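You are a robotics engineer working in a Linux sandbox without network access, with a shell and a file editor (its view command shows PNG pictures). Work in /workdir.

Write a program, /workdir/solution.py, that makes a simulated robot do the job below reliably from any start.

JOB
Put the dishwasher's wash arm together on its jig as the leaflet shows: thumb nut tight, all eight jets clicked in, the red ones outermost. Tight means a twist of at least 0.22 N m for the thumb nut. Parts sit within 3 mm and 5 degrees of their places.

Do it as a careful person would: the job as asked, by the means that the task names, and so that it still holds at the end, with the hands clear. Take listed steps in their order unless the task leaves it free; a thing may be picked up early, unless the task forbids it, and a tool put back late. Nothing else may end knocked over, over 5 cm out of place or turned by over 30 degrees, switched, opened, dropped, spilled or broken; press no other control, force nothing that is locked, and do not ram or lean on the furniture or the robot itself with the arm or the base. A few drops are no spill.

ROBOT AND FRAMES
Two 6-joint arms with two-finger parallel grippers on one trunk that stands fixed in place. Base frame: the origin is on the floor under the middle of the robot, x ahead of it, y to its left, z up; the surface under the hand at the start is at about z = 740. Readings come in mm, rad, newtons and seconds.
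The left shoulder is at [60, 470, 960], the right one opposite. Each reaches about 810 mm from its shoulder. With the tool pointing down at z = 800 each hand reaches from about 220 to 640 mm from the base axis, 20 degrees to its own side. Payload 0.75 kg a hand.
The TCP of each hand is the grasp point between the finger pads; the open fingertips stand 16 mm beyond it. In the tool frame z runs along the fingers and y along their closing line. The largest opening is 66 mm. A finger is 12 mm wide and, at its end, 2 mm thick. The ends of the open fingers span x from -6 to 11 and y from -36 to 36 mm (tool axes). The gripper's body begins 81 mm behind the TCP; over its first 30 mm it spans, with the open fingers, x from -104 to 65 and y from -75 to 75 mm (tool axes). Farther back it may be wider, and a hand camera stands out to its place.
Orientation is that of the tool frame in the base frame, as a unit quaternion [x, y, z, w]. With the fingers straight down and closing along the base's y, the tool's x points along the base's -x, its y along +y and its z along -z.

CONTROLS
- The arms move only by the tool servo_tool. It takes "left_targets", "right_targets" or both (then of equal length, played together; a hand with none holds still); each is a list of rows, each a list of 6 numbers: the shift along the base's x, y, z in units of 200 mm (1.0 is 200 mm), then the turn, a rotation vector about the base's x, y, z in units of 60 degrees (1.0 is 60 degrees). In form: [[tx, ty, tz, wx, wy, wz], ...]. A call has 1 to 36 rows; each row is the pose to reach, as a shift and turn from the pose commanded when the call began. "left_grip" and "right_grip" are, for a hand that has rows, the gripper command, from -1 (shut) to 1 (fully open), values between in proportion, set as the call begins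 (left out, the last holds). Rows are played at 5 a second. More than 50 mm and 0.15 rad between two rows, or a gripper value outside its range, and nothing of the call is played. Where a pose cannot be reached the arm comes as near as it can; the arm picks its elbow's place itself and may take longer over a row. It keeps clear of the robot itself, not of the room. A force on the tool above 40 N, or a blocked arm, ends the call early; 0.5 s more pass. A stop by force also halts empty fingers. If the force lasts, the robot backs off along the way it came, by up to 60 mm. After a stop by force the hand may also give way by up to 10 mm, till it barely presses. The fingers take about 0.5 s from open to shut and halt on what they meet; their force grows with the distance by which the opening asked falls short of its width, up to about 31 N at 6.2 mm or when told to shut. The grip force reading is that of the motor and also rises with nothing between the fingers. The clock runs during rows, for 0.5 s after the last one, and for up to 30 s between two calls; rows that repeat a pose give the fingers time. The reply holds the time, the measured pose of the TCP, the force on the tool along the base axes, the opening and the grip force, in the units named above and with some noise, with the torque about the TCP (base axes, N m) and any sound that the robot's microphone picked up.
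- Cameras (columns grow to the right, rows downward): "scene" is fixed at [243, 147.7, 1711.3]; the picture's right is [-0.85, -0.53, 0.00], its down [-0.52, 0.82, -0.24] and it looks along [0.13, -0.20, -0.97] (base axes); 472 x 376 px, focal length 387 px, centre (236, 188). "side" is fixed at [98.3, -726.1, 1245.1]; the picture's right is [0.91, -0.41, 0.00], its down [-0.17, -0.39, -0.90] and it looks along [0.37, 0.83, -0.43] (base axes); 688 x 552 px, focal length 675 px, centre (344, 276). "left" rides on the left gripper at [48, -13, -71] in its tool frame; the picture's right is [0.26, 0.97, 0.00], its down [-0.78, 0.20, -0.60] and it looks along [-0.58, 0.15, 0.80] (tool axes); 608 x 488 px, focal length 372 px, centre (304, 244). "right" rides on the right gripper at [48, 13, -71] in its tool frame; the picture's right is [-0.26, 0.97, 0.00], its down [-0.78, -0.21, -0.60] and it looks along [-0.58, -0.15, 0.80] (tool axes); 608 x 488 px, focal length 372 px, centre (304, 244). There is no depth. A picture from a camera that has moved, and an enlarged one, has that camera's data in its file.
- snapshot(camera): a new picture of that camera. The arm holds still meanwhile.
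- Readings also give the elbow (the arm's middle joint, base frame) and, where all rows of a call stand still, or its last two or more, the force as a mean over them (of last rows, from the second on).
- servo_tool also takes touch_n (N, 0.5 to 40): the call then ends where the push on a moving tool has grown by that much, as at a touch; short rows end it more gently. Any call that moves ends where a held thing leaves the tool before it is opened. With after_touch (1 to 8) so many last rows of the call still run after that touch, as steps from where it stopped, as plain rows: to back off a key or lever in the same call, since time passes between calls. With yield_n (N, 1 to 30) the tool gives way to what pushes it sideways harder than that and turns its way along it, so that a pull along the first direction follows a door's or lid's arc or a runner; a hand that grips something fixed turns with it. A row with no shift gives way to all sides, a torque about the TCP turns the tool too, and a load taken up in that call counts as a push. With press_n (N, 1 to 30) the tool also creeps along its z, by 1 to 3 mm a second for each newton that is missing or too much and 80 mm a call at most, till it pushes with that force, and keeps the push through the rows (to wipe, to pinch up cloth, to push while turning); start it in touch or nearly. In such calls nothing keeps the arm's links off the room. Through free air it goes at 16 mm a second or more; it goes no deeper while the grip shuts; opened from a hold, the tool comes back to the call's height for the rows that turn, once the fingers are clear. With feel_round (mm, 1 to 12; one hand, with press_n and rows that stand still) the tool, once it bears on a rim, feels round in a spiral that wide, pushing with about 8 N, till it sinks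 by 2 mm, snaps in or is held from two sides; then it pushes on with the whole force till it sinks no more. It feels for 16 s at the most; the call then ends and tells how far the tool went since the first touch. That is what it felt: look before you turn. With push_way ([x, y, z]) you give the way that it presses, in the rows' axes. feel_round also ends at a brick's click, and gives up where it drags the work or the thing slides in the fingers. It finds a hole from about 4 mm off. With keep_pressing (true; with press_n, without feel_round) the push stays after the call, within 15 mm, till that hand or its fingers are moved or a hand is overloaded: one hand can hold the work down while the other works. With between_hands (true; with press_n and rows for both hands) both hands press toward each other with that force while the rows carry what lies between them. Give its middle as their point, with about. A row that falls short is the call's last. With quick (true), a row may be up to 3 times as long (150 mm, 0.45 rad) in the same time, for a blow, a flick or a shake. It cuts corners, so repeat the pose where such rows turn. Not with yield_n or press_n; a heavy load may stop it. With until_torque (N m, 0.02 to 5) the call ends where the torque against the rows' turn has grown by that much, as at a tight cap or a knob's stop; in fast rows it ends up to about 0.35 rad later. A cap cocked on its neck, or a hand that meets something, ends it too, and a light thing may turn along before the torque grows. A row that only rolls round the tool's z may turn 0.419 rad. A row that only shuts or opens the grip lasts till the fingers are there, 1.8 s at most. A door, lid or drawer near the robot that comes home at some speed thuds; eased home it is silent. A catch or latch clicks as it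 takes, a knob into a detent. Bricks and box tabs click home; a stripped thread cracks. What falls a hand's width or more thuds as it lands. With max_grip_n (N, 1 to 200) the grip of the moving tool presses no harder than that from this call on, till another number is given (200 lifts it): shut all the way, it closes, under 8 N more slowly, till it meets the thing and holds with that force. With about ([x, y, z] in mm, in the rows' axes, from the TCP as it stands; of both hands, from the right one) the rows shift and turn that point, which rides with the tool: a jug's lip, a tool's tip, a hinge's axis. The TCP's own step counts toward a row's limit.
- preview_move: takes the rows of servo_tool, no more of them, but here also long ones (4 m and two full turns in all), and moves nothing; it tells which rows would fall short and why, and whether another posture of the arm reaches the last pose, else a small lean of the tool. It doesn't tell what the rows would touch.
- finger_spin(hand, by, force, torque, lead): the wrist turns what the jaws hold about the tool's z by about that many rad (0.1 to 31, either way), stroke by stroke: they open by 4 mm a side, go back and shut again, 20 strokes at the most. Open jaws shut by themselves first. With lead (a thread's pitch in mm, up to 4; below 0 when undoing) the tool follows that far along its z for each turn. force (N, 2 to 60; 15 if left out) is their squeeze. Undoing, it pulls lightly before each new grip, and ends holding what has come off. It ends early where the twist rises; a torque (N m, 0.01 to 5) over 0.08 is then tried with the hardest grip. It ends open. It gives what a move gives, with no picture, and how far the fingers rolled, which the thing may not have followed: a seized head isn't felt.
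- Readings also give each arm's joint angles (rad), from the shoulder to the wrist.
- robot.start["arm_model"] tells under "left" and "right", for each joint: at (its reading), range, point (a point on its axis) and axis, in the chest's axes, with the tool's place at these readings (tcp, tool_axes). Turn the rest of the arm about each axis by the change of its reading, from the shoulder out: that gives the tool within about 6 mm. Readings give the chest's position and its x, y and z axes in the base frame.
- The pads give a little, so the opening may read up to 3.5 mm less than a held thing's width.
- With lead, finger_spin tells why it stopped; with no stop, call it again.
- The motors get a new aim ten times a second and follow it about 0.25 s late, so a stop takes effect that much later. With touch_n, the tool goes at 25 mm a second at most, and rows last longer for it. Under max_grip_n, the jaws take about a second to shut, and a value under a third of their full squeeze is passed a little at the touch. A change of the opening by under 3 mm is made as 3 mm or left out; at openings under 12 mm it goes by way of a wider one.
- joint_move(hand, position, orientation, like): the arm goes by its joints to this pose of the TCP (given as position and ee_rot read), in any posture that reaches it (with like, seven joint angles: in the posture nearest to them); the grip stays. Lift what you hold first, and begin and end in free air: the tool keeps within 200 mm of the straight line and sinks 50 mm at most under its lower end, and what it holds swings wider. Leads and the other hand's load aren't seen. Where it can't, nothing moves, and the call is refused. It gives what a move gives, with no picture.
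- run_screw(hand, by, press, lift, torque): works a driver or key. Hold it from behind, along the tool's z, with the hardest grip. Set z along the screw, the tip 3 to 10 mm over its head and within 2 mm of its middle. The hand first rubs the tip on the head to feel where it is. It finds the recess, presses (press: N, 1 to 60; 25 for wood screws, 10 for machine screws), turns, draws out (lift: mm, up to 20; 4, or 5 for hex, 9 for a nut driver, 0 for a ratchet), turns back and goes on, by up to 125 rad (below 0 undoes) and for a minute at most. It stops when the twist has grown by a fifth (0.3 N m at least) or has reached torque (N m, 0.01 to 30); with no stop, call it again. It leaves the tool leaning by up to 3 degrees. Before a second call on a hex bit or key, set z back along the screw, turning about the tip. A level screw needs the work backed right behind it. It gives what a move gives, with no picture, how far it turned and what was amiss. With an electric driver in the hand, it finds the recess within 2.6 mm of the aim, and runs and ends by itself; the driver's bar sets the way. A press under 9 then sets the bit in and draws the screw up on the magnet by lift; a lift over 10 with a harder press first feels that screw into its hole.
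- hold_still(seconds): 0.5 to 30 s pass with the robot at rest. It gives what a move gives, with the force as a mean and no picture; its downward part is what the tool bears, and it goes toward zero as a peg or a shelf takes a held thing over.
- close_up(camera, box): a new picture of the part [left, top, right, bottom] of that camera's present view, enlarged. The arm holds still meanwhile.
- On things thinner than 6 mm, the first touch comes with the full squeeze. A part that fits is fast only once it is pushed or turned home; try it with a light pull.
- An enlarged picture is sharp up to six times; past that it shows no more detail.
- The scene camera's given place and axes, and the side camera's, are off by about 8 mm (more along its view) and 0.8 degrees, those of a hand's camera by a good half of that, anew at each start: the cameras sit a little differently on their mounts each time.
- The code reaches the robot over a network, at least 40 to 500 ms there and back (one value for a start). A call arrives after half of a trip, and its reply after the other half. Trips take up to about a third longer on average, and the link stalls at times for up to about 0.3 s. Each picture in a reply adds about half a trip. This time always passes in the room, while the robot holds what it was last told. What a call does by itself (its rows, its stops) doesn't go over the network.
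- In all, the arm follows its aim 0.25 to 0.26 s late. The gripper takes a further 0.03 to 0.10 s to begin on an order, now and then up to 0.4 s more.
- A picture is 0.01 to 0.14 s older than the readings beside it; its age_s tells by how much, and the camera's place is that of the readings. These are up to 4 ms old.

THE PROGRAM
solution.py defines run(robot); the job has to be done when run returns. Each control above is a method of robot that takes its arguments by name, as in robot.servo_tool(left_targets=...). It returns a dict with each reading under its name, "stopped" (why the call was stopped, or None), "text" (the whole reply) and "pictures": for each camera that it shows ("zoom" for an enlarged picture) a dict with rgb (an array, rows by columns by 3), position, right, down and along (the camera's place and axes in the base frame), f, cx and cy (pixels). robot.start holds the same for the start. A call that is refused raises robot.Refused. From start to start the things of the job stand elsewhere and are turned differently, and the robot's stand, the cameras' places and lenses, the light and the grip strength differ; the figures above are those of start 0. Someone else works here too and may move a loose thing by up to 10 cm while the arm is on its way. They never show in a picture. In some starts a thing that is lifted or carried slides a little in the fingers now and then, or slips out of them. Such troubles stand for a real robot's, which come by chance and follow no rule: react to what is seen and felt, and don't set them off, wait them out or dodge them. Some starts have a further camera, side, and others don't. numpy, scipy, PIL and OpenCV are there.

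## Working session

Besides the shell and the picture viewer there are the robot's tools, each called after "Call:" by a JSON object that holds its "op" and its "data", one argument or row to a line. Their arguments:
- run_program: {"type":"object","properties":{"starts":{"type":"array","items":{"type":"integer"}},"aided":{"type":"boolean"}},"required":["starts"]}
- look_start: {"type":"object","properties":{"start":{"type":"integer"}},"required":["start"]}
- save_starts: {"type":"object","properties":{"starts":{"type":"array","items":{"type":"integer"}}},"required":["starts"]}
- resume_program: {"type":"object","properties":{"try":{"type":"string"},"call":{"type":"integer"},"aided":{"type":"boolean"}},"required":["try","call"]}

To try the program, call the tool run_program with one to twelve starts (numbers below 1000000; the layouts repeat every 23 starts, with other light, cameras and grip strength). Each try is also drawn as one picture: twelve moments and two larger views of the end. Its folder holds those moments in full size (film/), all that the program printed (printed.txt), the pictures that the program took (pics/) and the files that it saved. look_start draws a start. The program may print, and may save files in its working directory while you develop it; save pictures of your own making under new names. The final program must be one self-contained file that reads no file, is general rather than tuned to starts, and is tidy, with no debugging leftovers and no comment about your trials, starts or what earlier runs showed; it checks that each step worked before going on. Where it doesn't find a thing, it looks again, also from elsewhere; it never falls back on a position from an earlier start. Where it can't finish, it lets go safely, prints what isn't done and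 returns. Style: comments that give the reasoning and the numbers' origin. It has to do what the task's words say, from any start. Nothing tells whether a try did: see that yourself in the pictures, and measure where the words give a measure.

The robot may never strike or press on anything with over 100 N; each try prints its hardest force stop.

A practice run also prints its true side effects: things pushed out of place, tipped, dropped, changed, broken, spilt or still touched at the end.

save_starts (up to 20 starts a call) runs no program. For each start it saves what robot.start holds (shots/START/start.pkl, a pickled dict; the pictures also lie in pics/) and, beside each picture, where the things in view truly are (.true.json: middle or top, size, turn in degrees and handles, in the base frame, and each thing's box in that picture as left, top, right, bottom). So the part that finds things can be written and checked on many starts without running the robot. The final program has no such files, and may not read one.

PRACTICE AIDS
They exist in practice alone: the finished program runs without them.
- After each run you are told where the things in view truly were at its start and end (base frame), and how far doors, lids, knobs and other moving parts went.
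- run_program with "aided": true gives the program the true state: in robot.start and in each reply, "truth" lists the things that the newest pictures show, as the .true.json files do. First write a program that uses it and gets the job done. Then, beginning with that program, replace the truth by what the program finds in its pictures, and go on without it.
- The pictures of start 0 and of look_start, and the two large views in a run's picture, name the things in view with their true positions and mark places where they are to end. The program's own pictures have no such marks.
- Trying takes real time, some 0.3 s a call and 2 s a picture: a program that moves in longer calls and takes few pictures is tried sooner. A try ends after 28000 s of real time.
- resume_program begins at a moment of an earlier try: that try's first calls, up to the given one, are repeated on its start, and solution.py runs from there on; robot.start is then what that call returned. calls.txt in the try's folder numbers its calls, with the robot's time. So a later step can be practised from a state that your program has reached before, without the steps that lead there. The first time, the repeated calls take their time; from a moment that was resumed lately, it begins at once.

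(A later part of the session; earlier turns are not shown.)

```bash
cd /workdir && cat src/p4_arm.py
```

```text
# ---------------------------------------------------------------- the arms

class Trouble(Exception):
    """A step didn't work out; whoever catches it looks again and tries anew."""


class Rethink(Trouble):
    """A closer look has spoilt a plan; the map is still good."""


def about(axis, angle):
    """Rotation matrices about x, y or z (0, 1, 2), for one angle or many."""
    angle = np.asarray(angle, float)
    R = np.zeros(angle.shape + (3, 3))
    i, j = (axis + 1) % 3, (axis + 2) % 3
    R[..., axis, axis] = 1
    R[..., i, i] = R[..., j, j] = np.cos(angle)
    R[..., j, i], R[..., i, j] = np.sin(angle), -np.sin(angle)
    return R


JOINTS = [0, 1, 3, 4, 5, 6]            # of the seven readings; the third joint doesn't move


class Kinematics:
    """Waist, shoulder, elbow and a wrist of three joints that meet in a point.

    The angles are: the arm's bearing, the upper arm's lean, the elbow's bend (0: straight),
    forearm roll, wrist pitch and tool roll. Sizes and ranges come from the robot's arm model."""

    def __init__(self, start, hand):
        model = start["arm_model"][hand]
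        shoulder, elbow, wrist = (np.array(model["point"][i]) for i in (1, 3, 5))
        self.shoulder = shoulder + start["chest position"]
        self.upper, self.fore = np.linalg.norm(elbow - shoulder), np.linalg.norm(wrist - elbow)
        self.tool = np.linalg.norm(model["tcp"] - wrist)
        crank = angle_between(elbow - shoulder, UP) * np.sign(model["at"][1] + 0.2) - model["at"][1]
        self.zero = np.array([0, crank, -crank, 0, 0, 0])
        mirror = np.sign(model["axis"][0][2])
        self.signs = np.array([mirror, 1, 1, mirror, 1, mirror])
        self.low, self.high = np.array(model["range"])[JOINTS].T + self.zero
        # A nearly straight elbow or wrist counts as an end, too: there the joints race for a small move,
        # and their friction reads as a large force.
        self.low[[2, 3, 4]], self.high[3] = (0.38, -2.2, 0.15), 2.2

    def from_readings(self, angles, position):
        """The angles as read (to 0.5 mrad), made finer by the position, which is read to 0.1 mm."""
        q = np.array(angles)[JOINTS] * self.signs + self.zero
        J = self.jacobian(q)[:3]
        return q + J.T @ np.linalg.solve(J @ J.T + 100 ** 2 * np.eye(3), position - self.forward(q)[0][:3, 3])

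    def forward(self, q):
        """The tool's pose, and a point on each joint's axis with that axis."""
        waist = about(2, q[0])
        fore = waist @ about(1, q[1] + q[2] - np.pi / 2)
        rolled = fore @ about(0, q[3])
        hand = rolled @ about(1, q[4]) @ about(0, q[5])
        elbow = self.shoulder + self.upper * (waist @ about(1, q[1]))[:, 2]
        wrist = elbow + self.fore * fore[:, 0]
        T = pose(wrist + self.tool * hand[:, 0], hand[:, ::-1] * [-1, 1, 1])
        return (T, np.array([self.shoulder, self.shoulder, elbow, wrist, wrist, wrist]),
                np.array([UP, waist[:, 1], waist[:, 1], fore[:, 0], rolled[:, 1], hand[:, 0]]))

    def jacobian(self, q):
        T, points, axes = self.forward(q)
        return np.vstack([np.cross(axes, T[:3, 3] - points).T, axes.T])

    def joints(self, T):
        """The angles for one tool pose or many, with the elbow up and the wrist pitched down."""
        R = T[..., :3, :3]
        v = T[..., :3, 3] - self.tool * R[..., 2] - self.shoulder
        far = np.linalg.norm(v, axis=-1)
        bend = np.arccos(np.clip((far ** 2 - self.upper ** 2 - self.fore ** 2) / (2 * self.upper * self.fore), -1, 1))
        lean = np.arccos(v[..., 2] / far) - np.arctan2(self.fore * np.sin(bend), self.upper + self.fore * np.cos(bend))
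        bearing = np.arctan2(v[..., 1], v[..., 0])
        fore = about(2, bearing) @ about(1, lean + bend - np.pi / 2)
        W = np.swapaxes(fore, -1, -2) @ (R[..., ::-1] * [1, 1, -1])
        return np.stack([bearing, lean, bend, np.arctan2(W[..., 1, 0], -W[..., 2, 0]),
                         np.arccos(np.clip(W[..., 0, 0], -1, 1)), np.arctan2(W[..., 0, 1], W[..., 0, 2])], axis=-1)

    def slack(self, q):
        """The least angle left to a joint's end."""
        return np.minimum(q - self.low, self.high - q).min(-1)

    def deck_room(self, q):
        """How far the hand is from the deck that the arms stand on. Previews of moves put the zone that
        the robot keeps out of at 122 mm before and 135 mm below the shoulders; 4 mm are added."""
        finger = FINGER_SKIN + 20 * Y_AXIS
        points = apply(self.forward(q)[0], np.vstack([BODY_SKIN, finger, finger * [1, -1, 1]]))
        return ((points - self.shoulder)[:, [0, 2]] - [126, -131]).max(1).min()


class Calibration:
    """Learns from pictures how the true tool pose differs from the one that the motors report.

    A Kalman filter over: an offset of each joint, of the tool, of the arm's foot, sag in
    proportion to reach, and a small rest that holds only near the posture where it was seen."""

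    SPREAD = np.r_[[0.02, 0.02, 0.02, 0.04, 0.04, 0.04], [2, 2, 2, 0.01, 0.01], [15, 15, 10, 0.012, 0.012],
                   [0.004, 0.004, 0.004], [0.4, 0.4, 0.4, 0.0015, 0.0015, 0.0015]]

    def __init__(self, kinematics):
        self.kinematics = kinematics
        self.x, self.P, self.last = np.zeros(len(self.SPREAD)), np.diag(self.SPREAD ** 2), None

    def kept(self, q):
        return 0.0 if self.last is None else np.exp(-np.linalg.norm(q - self.last) / 0.7)

    def effects(self, q):
        T, points, axes = self.kinematics.forward(q)
        p, R, J = T[:3, 3], T[:3, :3], self.kinematics.jacobian(q)
        foot = np.block([[np.eye(3), np.cross(np.eye(3)[:2], p - points[0]).T], [np.zeros((3, 3)), np.eye(3)[:, :2]]])
        lever = (np.cross(p - points, -UP) * axes).sum(1) / [1, 500, 300, 200, 200, 1]
        return np.hstack([J, np.kron(np.eye(2), R)[:, :5], foot, (J * lever)[:, [1, 2, 4]], np.eye(6)])

    def state_at(self, q):
        fade = np.r_[np.ones(len(self.x) - 6), np.full(6, self.kept(q))]
        return self.x * fade, self.P * np.outer(fade, fade) + np.diag((1 - fade ** 2) * self.SPREAD ** 2)

    def error(self, q):
        return self.effects(q) @ self.state_at(q)[0]

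    def rough_joints(self, tools):
        """The readings at which the tool truly has these poses (many at once), good to about 2 mm."""
        joints, tool, foot, sag = np.split(self.x, [6, 11, 16, 19])[:4]
        foot = shifted(turned_about(pose(), self.kinematics.shoulder, np.r_[foot[3:], 0]), foot[:3])
        q = self.kinematics.joints(inverse(foot) @ tools @ inverse(pose(tool[:3], turn(np.r_[tool[3:], 0]))))
        return q - joints - [0, sag[0], sag[1], 0, sag[2] / 2, 0]

    def doubt(self, q):
        """Covariance of the true tool pose."""
        A = self.effects(q)
        return A @ self.state_at(q)[1] @ A.T

    def loosen(self, share):
        """Takes back some of the trust in what was learnt."""
        self.P = self.P + np.diag((share * self.SPREAD) ** 2)

    def learn(self, q, change, covariance):
        """Takes in a fit that began at the expected pose, with doubt(q) as its prior."""
        A, (x, P) = self.effects(q), self.state_at(q)
        S = A @ P @ A.T
        gain = P @ A.T @ np.linalg.inv(S)
        self.x, self.P, self.last = x + gain @ change, P - gain @ (S - covariance) @ gain.T, q


def nominal_mount(hand):
    """The hand camera in the tool frame, as the robot's description gives it."""
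    s = 1 if hand == "right" else -1
    axes = [[-0.256 * s, 0.967, 0], [-0.776, -0.205 * s, -0.597], [-0.577, -0.153 * s, 0.802]]
    return pose([48, 12.7 * s, -71], Rotation.from_matrix(np.transpose(axes)).as_matrix())


# A joint stays put till its command leads it by about this much (rad; from slow moves to and fro).
PLAY = np.array([2.5, 16, 6, 2, 2, 3]) / 1000
LEAD = np.array([12, 40, 25, 15, 25, 15]) / 1000       # in free air it never leads by more
STIFFNESS = np.array([250, 275, 390, 61, 135, 40]) * 1000.0      # N mm a rad, from pushes on the jig
TOUCH = 4.5                            # N; in free air the joints' friction reads as up to 2.5
STILL = np.array([0.4, 1.5, 0.8, 2, 2, 4]) / 1000      # less than this is no move of a joint


def eased(rows):
    """Shares of a way, one a row, that start and end gently and go 1 / rows of it at the fastest."""
    n = int(np.pi / 2 * rows) + 1
    return 0.5 - 0.5 * np.cos(np.pi * np.arange(1, n + 1) / n)


class Arm:
    """One arm. All poses that go in and out are true ones, in the frame of the table's map."""

    def __init__(self, robot, hand):
        self.robot, self.hand, self.reply = robot, hand, robot.start
        self.kinematics = Kinematics(robot.start, hand)
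        self.calibration = Calibration(self.kinematics)
        self.mount, self.mount_support = nominal_mount(hand), 0.0
        self.lead = np.zeros(6)            # how far the command is ahead of the joints
        self.side = np.zeros(6)            # the way that each joint moved last
        self.held, self.hold, self.in_hand = None, None, None
        self.parked = self.calibrated = self.snapped = False

    # --- readings

    def reading(self, name):
        return self.reply[f"{self.hand}_{name}"]

    @property
    def gap(self):
        return self.reading("finger_gap")

    @property
    def q(self):
        return self.kinematics.from_readings(self.reading("joint angles"), self.reading("position"))

    @property
    def T(self):
        return self.pose_at(self.q)

    def pose_at(self, q):
        return nudged(self.kinematics.forward(q)[0], self.calibration.error(q))

    def joints_for(self, T):
        q = self.kinematics.joints(T)
        for _ in range(3):
            error = self.calibration.error(q)
            q = self.kinematics.joints(pose(T[:3, 3] - error[:3], turn(-error[3:]) @ T[:3, :3]))
        return q

    def holds(self):
        """Whether the fingers are still on the thing; the pads give by up to 3.5 mm."""
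        return self.held is not None and self.gap > self.hold.width - 5

    def masks(self):
        """What hides the bench from the hand's camera."""
        fingers = Thing("fingers", self.T, finger_shape(self.gap))
        return [fingers] + ([self.held.moved(self.T @ self.in_hand)] if self.held else [])

    # --- moving

    def send(self, commands, **options):
        """Plays joint commands as rows, from the command that stands; returns why it stopped, if so."""
        base = self.q + self.lead
        options = {f"{self.hand}_grip" if k == "grip" else k: v for k, v in options.items()}
        for i in range(0, len(commands), 20):
            start = self.kinematics.forward(base)[0]
            rows = [(step_between(start, self.kinematics.forward(c)[0]) / np.repeat([200, np.pi / 3], 3)).tolist()
                    for c in commands[i:i + 20]]
            self.reply = self.robot.servo_tool(**{f"{self.hand}_targets": rows}, **options)
            self.snapped |= any(line.startswith("heard") and "snap" in line for line in self.reply["text"].splitlines())
            if self.reply["stopped"]:
                self.lead = np.zeros(6)
                return self.reply["stopped"]
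            base = commands[i:i + 20][-1]
        self.lead = np.clip(base - self.q, -0.2, 0.2)
        return None

    def filled(self, commands):
        """The commands with others put in between, to keep each row within the robot's 50 mm and 0.15 rad."""
        out, waiting = [self.q + self.lead], commands[::-1]
        while waiting:
            step = step_between(self.kinematics.forward(out[-1])[0], self.kinematics.forward(waiting[-1])[0])
            n = int(max(np.linalg.norm(step[:3]) / 47, np.linalg.norm(step[3:]) / 0.14, np.abs(waiting[-1] - out[-1]).max() / 0.3))
            if n:
                waiting.append(out[-1] + (waiting[-1] - out[-1]) / (n + 1))
            else:
                out.append(waiting.pop())
        return out[1:]

    def play(self, path, wait=1, share=1.0, **options):
        """Moves through joint angles, one a row; returns why it stopped, if so.

        A joint that turns back is led through this share of its play."""
        if len(path) > 1:
            # The command isn't reported, and pressing moves it; this keeps the reckoning from drifting.
            self.lead = np.clip(self.lead, -LEAD, LEAD)
        before, side, commands = self.q, self.side, []
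        for q in path:
            side = np.where(np.abs(q - before) > STILL, np.sign(q - before), side)
            commands.append(q + self.lead + share * PLAY * (side - self.side))
            before = q
        stop = self.send(self.filled(commands + commands[-1:] * wait), **options)
        self.side = side
        return stop

    def follow(self, path, wait=1, share=1.0):
        stop = self.play(path, wait, share)
        if stop:
            raise Trouble(f"the {self.hand} arm was {stop}")

    def nearest_joints(self, T):
        return np.clip(self.joints_for(T), self.kinematics.low + 0.01, self.kinematics.high - 0.01)

    def line(self, start, T, mm=12.0, rad=0.07):
        """Joint angles along the straight way from start to T."""
        step = step_between(start, T)
        shares = eased(max(np.linalg.norm(step[:3]) / mm, np.linalg.norm(step[3:]) / rad))
        return [self.nearest_joints(nudged(start, step * share)) for share in shares]

    def sweep(self, start, q):
        """Joint angles along the straight way in joint space, at up to 40 mm or 0.13 rad a row."""
        rates = [self.kinematics.jacobian(start + share * (q - start)) @ (q - start) for share in (0.2, 0.5, 0.8)]
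        rows = max(max(np.linalg.norm(r[:3]) / 55, np.linalg.norm(r[3:]) / 0.17) for r in rates)
        return [start + share * (q - start) for share in eased(rows)]

    def move(self, T, mm=12.0):
        """Goes straight to T through free air; it ends some millimetres off."""
        self.follow(self.line(self.T, T, mm))

    def step(self, change):
        """A small step (see nudged). The joints' own jolts loosen them, so half the play is enough."""
        q, lead, side = self.q, self.lead, self.side
        weight = np.repeat([1, 40], 3)         # a degree of lean counts as 0.7 mm
        J = self.kinematics.jacobian(q) * weight[:, None]
        wanted, downward = np.linalg.solve(J, weight * change), np.linalg.solve(J, np.r_[-UP, 0, 0, 0])
        # On the way down the wrist makes a small correction rather than that the shoulder or elbow turn back.
        free = (PLAY < 0.005) | (wanted * downward > 0) | (np.abs(wanted) > 0.012) | (change[2] > 0)
        wanted[free], wanted[~free] = np.linalg.lstsq(J[:, free], weight * change, rcond=None)[0], 0
        self.follow([q + wanted], wait=0, share=0.5)
        stuck = (np.abs(self.q - q) < 2 * STILL) & (PLAY > 0.01)
        self.side = np.where(stuck, np.clip(side + (self.lead - lead) / PLAY, -1, 1), self.side)

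    def steer(self, T, drop):
        """One step toward T, down by drop at most. Each new aim is about 0.4 mm off at random, so
        the step takes out only 0.6 of the error; that holds the tool within about 0.6 mm of its line."""
        change = 0.6 * step_between(self.T, T)
        change[2] = max(1.25 * change[2], -drop)
        self.step(change)

    def reach(self, T, within=0.9, room=4.0, early=2.5):
        """Comes down to T, the last 22 mm less than room off its line; a touch up to early mm over T ends it.

        Fingers that land on something higher up are lifted off it and come down anew; if they keep landing
        only a little higher, it is the map's height that is off."""
        touch, bumps = np.clip(self.reading("wrist_force")[2] + 4, TOUCH + 2, 10), 0
        for _ in range(24):
            miss = step_between(self.T, T)
            aside, height, felt = np.hypot(*miss[:2]), -miss[2], self.reading("wrist_force")[2] > touch
            if aside < 1.5 * within and abs(height) < within or felt and height < early + 2 * bumps and aside < 3:
                break
            log('   r', miss[:3], np.array(self.reading('wrist_force')), (self.lead * 1000).round(), self.side)
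            if felt:
                bumps += 1
                self.move(shifted(self.T, 10 * UP), 5)
                if bumps > 2:
                    raise Rethink(f"the {self.hand} hand lands on something")
            else:
                lined_up = aside < min(1.5 + height / 4, max(0.8 * room, 0.9) + max(height - 22, 0) / 3)
                self.steer(T, 5.0 if lined_up else 1.0)
        log('reach', _, step_between(self.T, T) * [1, 1, 1, 57, 57, 57])
        if np.linalg.norm((self.T - T)[:3, 3]) > 3 + max(within, early + 2 * bumps):
            raise Trouble(f"the {self.hand} hand doesn't get to its place")

    def press(self, T, point, force, seated=-np.inf, rock=0.0):
        """Goes down the vertical through T against up to that force at the point (tool frame), till a snap
        or till it bears on something less than seated mm over T. Then eases off; returns the hardest push.

        A command straight below would push sideways about as hard, so each joint gets its share of the load."""
        def loaded(load):
            return self.kinematics.jacobian(self.q).T @ np.r_[load, np.cross(self.T[:3, :3] @ point, load)] / STIFFNESS

        hardest, heights = 0.0, [np.inf] * 3
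        for count in range(40):
            felt, miss = np.array(self.reading("wrist_force")), step_between(self.T, T)
            hardest, change = max(hardest, felt[2]), 0.4 * miss * [1, 1, 0, 1, 1, 1]
            heights.append(-miss[2])
            spent = felt[2] > force - 1.5 and (not rock or heights[-4] - heights[-1] < 0.5)
            if self.snapped or spent or felt[2] > TOUCH + 0.5 and heights[-1] < seated or miss[2] > 7:
                break
            if felt[2] < TOUCH - 1:
                self.step(change - np.r_[0, 0, np.clip(-miss[2] / 2, 2, 3 + 3 * count), 0, 0, 0])
            else:
                # A slight twist to and fro frees a wedge, and so does a tilt by rock (rad) that goes round.
                change[3:] += 0.008 * (-1) ** count * UP + rock * heading(2.1 * count)
                steering = np.linalg.solve(self.kinematics.jacobian(self.q), change)
                if self.send([self.q + self.lead + steering + loaded(np.r_[0.3 * felt[:2], -min(force - felt[2], 6)])]):
                    return force
            log('press', state(self, T, True))
        self.send([self.q + self.lead + loaded(0.75 * felt)])
        log('eased', state(self, T, True))
        return hardest

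    def grip(self, gap, force=200, wait=4):
        """Asks for an opening (mm; 0 shuts with the given force) while the arm stays as it is."""
        self.send([self.q + self.lead] * wait, grip=float(np.clip(gap / 33 - 1, -1, 1)), max_grip_n=force)

    def view(self):
        return View(self.robot.snapshot(camera=self.hand)["pictures"][self.hand], self.T @ self.mount)

    def find_mount(self):
        """Finds where the camera sits on the hand, from the fingers' outlines at several openings."""
        # The camera is said to be off by some 5 mm, more along its view: these shifts span three times that.
        shifts = np.array(list(itertools.product(range(-16, 17), range(-16, 17), range(-24, 25, 3))), float)
        given, sights, scores, results = nominal_mount(self.hand), {}, 0.0, []
        for gap in (8, 22, 36, 50):
            self.grip(gap)
            view, fingers = self.view(), Thing("fingers", pose(), finger_shape(self.gap))
            view.T, sights[view] = given, [fingers]
            scores = scores + shift_scores(view, fingers, shifts)
        for _ in range(4):
            shift = shifts[scores.argmax()]
            scores[np.linalg.norm((shifts - shift) * [1, 1, 0.5], axis=1) < 3.1] = -np.inf
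            for view in sights:
                view.T = given @ pose(shift)
            support = fit(sights, {tuple(sights): np.diag([4, 4, 4, 0.008, 0.008, 0.008])}, WIDE[2:] + FINE)[0]
            results.append((np.mean([share for share, _ in support.values()]), view.T))
        log('mount', self.hand, [round(r[0], 2) for r in results], step_between(given, max(results, key=lambda r: r[0])[1]) * [1, 1, 1, 57, 57, 57])
        self.mount_support, self.mount = max(results + [(self.mount_support, self.mount)], key=lambda r: r[0])
```

```bash
cd /workdir && cat src/p8_moves.py src/p3_vision.py
```

```text
# ---------------------------------------------------------------- taking, carrying and setting down

class Hands:
    """The two arms at the bench. One works at a time; the other rests folded in front of the trunk."""

    def __init__(self, robot):
        self.bench = Bench(robot)
        self.arms = [Arm(robot, hand) for hand in ("left", "right")]

    def way(self, arm, T=None, q=None):
        """Joint angles up from here, across with room to spare and down to pose T (or on to the angles q)."""
        held = apply(arm.in_hand, arm.held.shape.skin(8)) if arm.held else None
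        here = arm.T
        # The lower a thing is carried, the less far it rolls if it slips out.
        for height in (38, 50, 65, 80, 100, 115, 130, 150, 180, 220) if arm.held else (60, 100, 130, 170, 220):
            up, over = (shifted(P, max(TABLE + height - P[2, 3], 0) * UP) for P in (here, here if T is None else T))
            path = arm.line(here, up, 25) if up[2, 3] > here[2, 3] else [arm.q]
            across = arm.sweep(path[-1], arm.nearest_joints(over) if q is None else q)
            spare = 12 + 2 * np.sqrt(np.trace(arm.calibration.doubt(across[-1])[:3, :3]))
            checked = across + [(a + b) / 2 for a, b in zip(across, across[1:])]
            if not self.bench.things or all(
                    self.bench.clearance(arm.pose_at(c), arm.gap, [arm.held], held, max(up[0, 3], over[0, 3]) + 40)
                    > np.clip(0.2 * height, 12, spare) and arm.kinematics.deck_room(c) > 0 for c in checked):
                break
        return path + across + (arm.line(over, T, 20) if T is not None and over[2, 3] > T[2, 3] else [])

    def park(self, arm):
        if not arm.parked:
            bearing = -1.5 if arm.hand == "left" else 1.5
            arm.follow(self.way(arm, q=np.array([bearing, -0.1, 1.6, 0, 1.64, 0])))
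            arm.parked = True

    def travel(self, arm, T):
        for other in self.arms:
            if other is not arm:
                self.park(other)
        arm.parked = False
        unsure = np.sqrt(np.trace(arm.calibration.doubt(arm.joints_for(T))[:3, :3]))
        safe = TABLE + min(40 + 10 * unsure, 120)
        if unsure > 3 and T[2, 3] < safe:      # in a posture not seen before, look before going low
            arm.follow(self.way(arm, shifted(T, (safe - T[2, 3]) * UP)))
            self.bench.look(arm)
        arm.follow(self.way(arm, T))

    def survey(self, likely=()):
        for arm in self.arms:
            self.park(arm)
        self.bench.survey(likely)

    def outlooks(self, arm, point):
        """Poses that look toward a point from three sides and, the hand rolled over, from above.
        They are high enough for an arm that is still 30 mm off."""
        shoulder = arm.kinematics.shoulder
        bearing, far = np.arctan2(*(point - shoulder)[1::-1]), min(np.hypot(*(point - shoulder)[:2]), 600)
        for ahead, height, lean, aside, roll in ((-40, 220, 20, 0, 0), (-40, 160, 35, 30, 60),
                                                 (-40, 160, 35, -30, -60), (65, 160, 40, 0, -150)):
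            z = np.sin(lean * DEG) * heading(bearing + aside * DEG) - np.cos(lean * DEG) * UP
            yield pose(np.r_[shoulder[:2], TABLE + height] + (far + ahead) * heading(bearing),
                       axes_along(z, heading(bearing + (aside + 90) * DEG)) @ turn(roll * DEG * UP))

    def calibrate(self, arm):
        outlooks = list(self.outlooks(arm, self.bench.one("jig").p))
        for T in outlooks:                     # against another background the fingers may stand out better
            if arm.mount_support < 0.88:
                self.travel(arm, T)
                arm.find_mount()
        if arm.mount_support < 0.6:
            raise Trouble(f"the {arm.hand} fingers aren't seen clearly")
        for T in outlooks:
            self.travel(arm, T)
            self.bench.look(arm)
        arm.calibrated = True

    def locate(self, arm, thing):
        """Looks down on a thing that is about to be taken, and at whether the rest is still as mapped."""
        view, support = self.bench.look(arm, thing)
        share, count = support.pop(thing)
        log('locate', thing.kind, share, count, [(t.kind, round(s, 2), n) for t, (s, n) in support.items() if s < 0.45 and n > 15])
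        for other, (agreeing, shown) in support.items():
            if agreeing < 0.2 and shown > 40 and not other.fitted and self.bench.doubt(other):
                raise Trouble(f"the {other.kind} has been moved")
        if thing.kind in JETS:
            # From afar a jet may have been taken the wrong way round, and it may have rolled since.
            others, masks = [t for t in self.bench.things if t is not thing], arm.masks()
            guesses = [thing.moved(thing.T), thing.moved(thing.T @ pose(-3 * UP, turn(np.pi * Y_AXIS)))]
            if share < 0.7 or best_jet(view, guesses, colour_mask(view, thing.kind), others, masks) is not guesses[0]:
                found = find_jets(view, thing.kind, np.column_stack([thing.p[:2] - 70, thing.p[:2] + 70]), others, masks)
                if not found:
                    raise Trouble(f"a {thing.kind} isn't where it was")
                log('refound', [step_between(thing.T, t.T)[:3] for t in found], angle_between(thing.axis, found[0].axis) / DEG, view=view, things=found, masks=masks)
                thing.T = min(found, key=lambda t: np.linalg.norm(t.p - thing.p)).T
        elif share < 0.55 or count < 15:
            raise Trouble(f"the {thing.kind} isn't where it was")

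    def see_held(self, arm, view=None):
        """Finds how the thing sits in the fingers, which may have let it slide or swing, or lost it."""
        thing, view = arm.held, view or arm.view()
        if not arm.holds():
            raise Trouble(f"the {thing.kind} isn't in the fingers")
        view.T, fingers = arm.mount, [Thing("fingers", pose(), finger_shape(arm.gap + 1))]
        pivot, results = np.array([FINGER_X, 0, 14]), []
        for swing in (0, 12, -12, 25, -25):
            guess = thing.moved(turned_about(arm.in_hand, pivot, swing * DEG * Y_AXIS))
            turns = np.diag([0.03, 0.1, 0.03])
            basis = np.block([[np.diag([2, 0.4, 2]), np.cross(turns, guess.p - pivot).T], [np.zeros((3, 3)), turns]])
            results.append((fit({view: [guess]}, {guess: basis}, WIDE, masks=fingers)[0][guess][0], guess.T))
            if results[-1][0] > 0.75:
                break
        share, T = max(results, key=lambda r: r[0])
        log('held', thing.kind, [round(r[0], 2) for r in results], step_between(arm.in_hand, T) * [1, 1, 1, 57, 57, 57], view=view, things=[thing.moved(T)], masks=fingers)
        if share > 0.45:
            arm.in_hand = T
        elif arm.hold.final:
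            raise Trouble(f"the {thing.kind} isn't seen in the fingers")

    def pick(self, plan, lift=True):
        arm, thing, hold, stand = plan.arm, plan.thing, plan.hold, plan.pick

        def anew():
            better = best_stand(self.bench, arm, hold, thing, [thing.T], max(2 * plan.pick.cost + 1, GOOD), stand.tool)
            if better.T is None:
                self.bench.failures.append(stand.tool)
                raise Rethink(f"the {thing.kind} can't be taken as it lies")
            return better

        arm.grip(stand.gap, wait=1)
        self.travel(arm, lookout(arm, stand.tool, thing.p))
        self.locate(arm, thing)
        stand = anew()
        arm.move(back_off(stand.tool), 18)
        share, count = self.bench.look(arm, thing)[1][thing]
        log('close', share, count)
        if share < 0.5:
            raise Rethink(f"the {thing.kind} isn't where it was")
        stand = anew()
        if abs(arm.gap - stand.gap) > 2:
            arm.grip(stand.gap)
        arm.move(shifted(stand.tool, (14 if stand.room > 4 else 28) * UP))
        self.bench.failures.append(stand.tool)
        arm.reach(stand.tool, room=stand.room)
        arm.grip(0)
        log('gripped', arm.gap, arm.reading('grasp_force'))
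        arm.held, arm.hold = thing, hold
        # Closing centres the thing between the fingers.
        arm.in_hand = inverse(arm.T) @ stand.T
        arm.in_hand[1, 3] = hold.in_hand[1, 3]
        if lift:
            self.lift(arm)
        self.see_held(arm)
        self.bench.failures.pop()

    def draw_out(self, arm, farthest=np.inf):
        """Shifts the held thing level to where nothing is over it, and no farther than that from the shoulder."""
        here, thing = arm.T, arm.held
        held, small = apply(arm.in_hand, thing.shape.skin(4)), self.bench.all(*JETS, *ROUND, fitted=False)

        def strain(shift):
            return (max(np.hypot(*(here[:3, 3] + shift - arm.kinematics.shoulder)[:2]) - farthest, 0) / 15) ** 2

        def room(shift, skip=()):
            way = [*np.linspace(3 * UP, shift + 3 * UP, int(np.linalg.norm(shift) / 15) + 3)[1:]]
            return min(self.bench.clearance(shifted(here, s), arm.gap, [thing, *skip], held, here[0, 3] + 40)
                       for s in way + [shift + z * UP for z in (14, 26, 40, 55)])

        def cost(shift):
            # Small loose parts may be brushed aside if need be; nothing else may.
            return 0.03 * np.linalg.norm(shift) + strain(shift) - min(room(shift), 3) - 2 * min(room(shift, small), 0)

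        out = np.zeros(3)
        if room(out) < 0 or strain(out) > 1:
            shifts = [length * heading(a * np.pi / 12) for length in (8, 16, 26, 40, 60, 85, 110) for a in range(24)]
            out = min([out] + [s for s in shifts if strain(s) <= strain(out)
                               and arm.kinematics.slack(arm.joints_for(shifted(here, s))) > 0.03], key=cost)
            log('way out', out, room(out), strain(0 * out), strain(out))
            arm.move(shifted(here, out + 4 * UP), 6)

    def lift(self, arm):
        self.draw_out(arm)
        arm.move(shifted(arm.T, 30 * UP), 8)
        if arm.held.kind == "wash arm":
            # From some 690 mm off the shoulder on, that motor stalls under this load.
            self.draw_out(arm, 650)

    def let_go(self, arm, gap):
        """Opens, notes where the thing is and lifts the fingers off it."""
        arm.held.T, arm.held, here = arm.T @ arm.in_hand, None, arm.T
        if gap > arm.gap + 7:
            arm.grip(arm.gap + 3.2)            # barely open, the fingers keep a jet from rolling off
        arm.grip(gap, wait=2)
        arm.move(shifted(here, 30 * UP), 8)

    def stand_for_held(self, arm, places, near=None):
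        """The best of the places for the held thing as it now sits in the fingers."""
        best = best_stand(self.bench, arm, arm.hold.become(arm.in_hand), arm.held, places, BEARABLE, near)
        if best.T is None:
            raise Trouble(f"the {arm.held.kind} has shifted too far in the fingers")
        return best

    def set_down(self, arm, places, near=None):
        """Lays the held thing down at one of the places."""
        thing, stand = arm.held, self.stand_for_held(arm, places, near)
        self.travel(arm, shifted(stand.tool, 16 * UP))
        self.see_held(arm, self.bench.look(arm)[0])
        stand = self.stand_for_held(arm, [stand.T], stand.tool)
        arm.reach(stand.tool, 1.2, early=8)
        self.let_go(arm, stand.gap)
        thing.T = pose(np.r_[thing.p[:2], stand.T[2, 3]], stand.T[:3, :3])

    def put_aside(self, arm):
        """Gets the hand free without letting anything fall."""
        if arm.holds():
            thing = arm.held
            spots = [] if thing.kind == "wash arm" else free_spots(self.bench, thing)
            try:
                self.set_down(arm, [T for spot in spots for T in resting_poses(thing, spot)] + [thing.T])
            except Trouble:
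                if arm.holds():
                    # It sits askew in the fingers: bring it as near to the mat as the hand can go.
                    tool = pose(np.r_[(spots + [thing.p])[0][:2] - (arm.T @ arm.in_hand - arm.T)[:2, 3], TABLE], arm.T[:3, :3])
                    while self.bench.clearance(tool, arm.gap, [thing], apply(arm.in_hand, thing.shape.corners)) < 3:
                        tool = shifted(tool, UP)
                    self.travel(arm, tool)
        arm.grip(arm.gap + 12)
        arm.held = None
# ---------------------------------------------------------------- seeing: fitting shapes to edges

class View:
    """A picture with its camera, whose pose T has the columns right, down, along."""

    def __init__(self, picture, T=None):
        self.rgb, self.f = picture["rgb"], picture["f"]
        self.centre = np.array([picture["cx"], picture["cy"]]) - 0.5
        self.size = np.array(self.rgb.shape[1::-1])
        axes = np.column_stack([picture[k] for k in ("right", "down", "along")])
        self.given = pose(picture["position"], Rotation.from_matrix(axes).as_matrix())
        self.T = self.given if T is None else T
        # The root of the brightness makes edges in shade count about as much as those in glare.
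        self.image = cv2.GaussianBlur(16 * np.sqrt(self.rgb.astype(np.float32) + 8), (0, 0), 0.8)

    def project(self, points):
        v = apply(inverse(self.T), points)
        return v[..., :2] / np.maximum(v[..., 2:], 1.0) * self.f + self.centre

    def shows(self, points, border=4):
        uv = self.project(points)
        return ((uv > border) & (uv < self.size - 1 - border)).all(-1) & ((points - self.T[:3, 3]) @ self.T[:3, 2] > 10)

    def ray(self, uv):
        return unit(self.T[:3, :3] @ np.r_[(np.asarray(uv) - self.centre) / self.f, 1])

    def on_level(self, uv, z):
        ray = self.ray(uv)
        return self.T[:3, 3] + ray * (z - self.T[2, 3]) / ray[2]

    def pixels(self, image, uv):
        uv = uv.astype(np.float32)
        return cv2.remap(image, uv[..., 0], uv[..., 1], cv2.INTER_LINEAR, borderMode=cv2.BORDER_REPLICATE)


def hidden(eye, points, things, grow=-0.3):
    """Which points lie behind one of the things, these taken as grow mm larger."""
    out = np.zeros(len(points), bool)
    rays = points - eye
    for thing in things:
        centre, radius = thing.ball()
        along = np.clip(rays @ (centre - eye) / (rays * rays).sum(1), 0, 1)
        near = np.flatnonzero(~out & (np.linalg.norm(eye + along[:, None] * rays - centre, axis=1) < radius + 2))
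        if not len(near):
            continue
        start, way = apply(inverse(thing.T), eye), rays[near] @ thing.T[:3, :3]
        for P in thing.shape.solids:
            rate = way @ P[:, :3].T + 1e-12
            t = -(P[:, :3] @ start + P[:, 3] - grow) / rate
            out[near] |= np.where(rate < 0, t, 0).max(1).clip(0) < np.where(rate > 0, t, 1).min(1).clip(None, 1)
    return out


def visible_edges(view, thing, others, masks=(), spacing=4.0):
    """The thing's edge samples (own frame) that the view shows, about spacing px apart.

    masks are things of less sure outline (the own hand); they hide a little more."""
    eye = view.T[:3, 3]
    E = thing.shape.samples(apply(inverse(thing.T), eye))
    E = E[view.shows(apply(thing.T, E[:, :3]))]
    if not len(E):
        return E
    points = apply(thing.T, E[:, :3])
    per_mm = np.linalg.norm(view.project(points + E[:, 3:6] @ thing.T[:3, :3].T) - view.project(points), axis=1)
    keep = E[:, 6] % np.maximum(1, np.round(spacing / (per_mm + 1e-6))) == 0
    E, points = E[keep], points[keep]
    return E[~(hidden(eye, points, [thing] + [t for t in others if t is not thing]) | hidden(eye, points, masks, 0.8))]


def edge_geometry(view, thing, E):
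    """Pixels and picture normals of edge samples, their points, and px along the normal per mm."""
    points = apply(thing.T, E[:, :3])
    uv = view.project(points)
    tangent = view.project(points + 0.05 * E[:, 3:6] @ thing.T[:3, :3].T) - uv
    normal = tangent[:, ::-1] * [-1, 1] / (np.linalg.norm(tangent, axis=1)[:, None] + 1e-12)
    depth = (points - view.T[:3, 3]) @ view.T[:3, 2]
    slope = np.column_stack([normal * view.f, -((uv - view.centre) * normal).sum(1)]) / depth[:, None]
    return uv, normal, points, slope @ view.T[:3, :3].T


def nearest_edge(view, uv, normal, spread):
    """Offset (px) along each normal to the likeliest edge of the picture, and trust in it (0 to 1)."""
    d = np.arange(-2.5 * spread - 1.5, 2.5 * spread + 1.6, 0.5)
    line = uv[:, None] + d[:, None] * normal[:, None]
    sideways = 1.5 * normal[:, None, ::-1] * [-1, 1]
    left, middle, right = (view.pixels(view.image, line + k * sideways) for k in (-1, 0, 1))
    profile = (left + middle + right) / 3
    across = np.linalg.norm(profile[:, 2:] - profile[:, :-2], axis=2)
    # An edge that runs another way than the model's changes sideways, too, and counts less.
    strength = (across - 0.5 * np.linalg.norm(right - left, axis=2)[:, 1:-1] / 3)[:, 1:-1]
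    d = d[2:-2]
    peak = (across[:, 1:-1] >= across[:, 2:]) & (across[:, 1:-1] > across[:, :-2])
    score = peak * np.clip(strength - 2, 0, 30) * np.exp(-0.5 * (d / spread) ** 2)
    row, best = np.arange(len(uv)), score.argmax(1)
    a, b, c = (across[row, best + k] for k in range(3))
    offset = d[best] + np.clip(0.25 * (a - c) / np.minimum(a - 2 * b + c, -1e-6), -0.5, 0.5)
    return offset, np.clip((strength[row, best] - 2.5) / 8, 0, 1) * (score.max(1) > 0)


EDGE_NOISE = 0.8       # px; twice the scatter, since neighbouring samples share their errors
FINE = (3, 2, 1.4, 1.2)
WIDE = (8, 7, 6, 5, 4) + FINE


def fit(sights, free, spreads=FINE, others=(), masks=()):
    """Moves cameras and things till the things' edges lie on the pictures' edges.

    sights maps each view to the things in it; others and masks only hide. free maps a thing, or a
    tuple of views from one camera, to its 6 x k matrix of likely errors: the columns are steps (see
    nudged) of one standard deviation. Returns each thing's support (the share of its visible samples
    that lie on an edge, and their number) and the covariances."""
    slots, size = {}, 0
    for key, basis in free.items():
        slots[key], size = slice(size, size + basis.shape[1]), size + basis.shape[1]
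    movers = {key: key if isinstance(key, tuple) else (key,) for key in free}
    first = {key: movers[key][0].T for key in free}
    x, H = np.zeros(size), np.eye(size)
    for count, spread in enumerate(spreads):
        if count == 0 or spread == FINE[1]:
            pairs = [(v, t, visible_edges(v, t, [*things, *others], masks)) for v, things in sights.items() for t in things]
            pairs = [pair for pair in pairs if len(pair[2])]
        H, g, tally = np.eye(size), -x, {t: np.zeros(2) for things in sights.values() for t in things}
        for view, thing, E in pairs:
            uv, normal, points, slope = edge_geometry(view, thing, E)
            offset, trust = nearest_edge(view, uv, normal, spread)
            tally[thing] += [((np.abs(offset) < 1.3) * np.minimum(1, 3 * trust)).sum(), len(E)]
            weight = trust / (1 + (offset / (0.8 * spread)) ** 2) ** 2 / max(EDGE_NOISE, 0.5 * spread) ** 2
            J = np.zeros((len(E), size))
            for key, basis in free.items():
                sign = 1 if key is thing else -1 if view in movers[key] else 0
                if sign:
                    lever = points - movers[key][0].T[:3, 3]
                    J[:, slots[key]] = sign * np.hstack([slope, np.cross(lever, slope)]) @ basis
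            H += J.T @ (J * weight[:, None])
            g = g + J.T @ (weight * offset)
        if size:
            x = x + np.linalg.solve(H, g)
        for key, basis in free.items():
            for mover in movers[key]:
                mover.T = nudged(first[key], basis @ x[slots[key]])
    covariance = np.linalg.inv(H)
    return ({t: (n[0] / max(n[1], 1), int(n[1])) for t, n in tally.items()},
            {key: basis @ covariance[slots[key], slots[key]] @ basis.T for key, basis in free.items()})


def loose(shift, spin=0.0, tilt=0.0, rise=0.0):
    """Likely errors of a thing on a level surface (mm and rad), for fit."""
    return np.diag([shift, shift, rise, tilt, tilt, spin])


def direction_field(image, shrink, blur):
    """Edge directions as (cos 2a, sin 2a), near 1 long on any clear edge, shrunk and blurred."""
    gx, gy = (cv2.Sobel(image, cv2.CV_32F, *k, scale=0.125) for k in ((1, 0), (0, 1)))
    xx, yy, xy = (gx * gx).sum(2), (gy * gy).sum(2), (gx * gy).sum(2)
    field = np.dstack([xx - yy, 2 * xy]) / (xx + yy + 40)[..., None]
    return cv2.GaussianBlur(cv2.resize(field, None, fx=1 / shrink, fy=1 / shrink, interpolation=cv2.INTER_AREA),
                            (0, 0), blur)


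def doubled(normal):
    """Directions as in direction_field."""
    return np.column_stack([normal[:, 0] ** 2 - normal[:, 1] ** 2, 2 * normal[:, 0] * normal[:, 1]])


def direction_template(uv, normal, shape, weight=1.0):
    template = np.zeros((*shape, 2), np.float32)
    at = np.round(uv).astype(int)
    ok = ((at >= 0) & (at < shape[::-1])).all(1)
    np.add.at(template, (at[ok, 1], at[ok, 0]), weight * doubled(normal[ok]))
    return template


def shift_scores(view, thing, shifts):
    """How well the thing's edges agree with the picture's for each of many shifts of the camera (own axes)."""
    _, normal, points, _ = edge_geometry(view, thing, visible_edges(view, thing, [], spacing=10))
    local = apply(inverse(view.T), points) - shifts[:, None]
    field = view.pixels(direction_field(view.image, 1, 2.5), local[..., :2] / local[..., 2:] * view.f + view.centre)
    return (field * doubled(normal)).sum(2).mean(1)


def rough_camera_poses(view, things, masks, reach, count=3):
    """Camera poses, turned by up to reach (rad) and moved along the view, under which the edges agree best."""
    parts = [edge_geometry(view, t, E) for t in things for E in [visible_edges(view, t, things, masks)] if len(E)]
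    if not parts:
        return []
    uv, normal, points = (np.vstack([part[k] for part in parts]) for k in range(3))
    depth = np.median((points - view.T[:3, 3]) @ view.T[:3, 2])
    field, pad = direction_field(view.image, 4, 0.8), int(reach * view.f / 4) + 2
    padded = cv2.copyMakeBorder(field, pad, pad, pad, pad, cv2.BORDER_CONSTANT)
    found = []
    for spin in np.arange(-int(reach / 0.025), int(reach / 0.025) + 1) * 0.025:
        Q = turn(spin * UP)[:2, :2]
        for scale in (0.94, 0.97, 1, 1.03, 1.06):
            at = (scale * (uv - view.centre) @ Q.T + view.centre + 0.5) / 4 - 0.5
            score = cv2.matchTemplate(padded, direction_template(at, normal @ Q.T, field.shape[:2]), cv2.TM_CCORR)
            _, best, _, place = cv2.minMaxLoc(score)
            found.append((best, spin, scale, (np.array(place) - pad) * 4 / view.f))
    return [view.T @ pose([0, 0, depth * (1 - 1 / scale)], turn([0, 0, -spin]) @ turn([dv, -du, 0]))
            for _, spin, scale, (du, dv) in sorted(found, key=lambda f: -f[0])[:count]]
```

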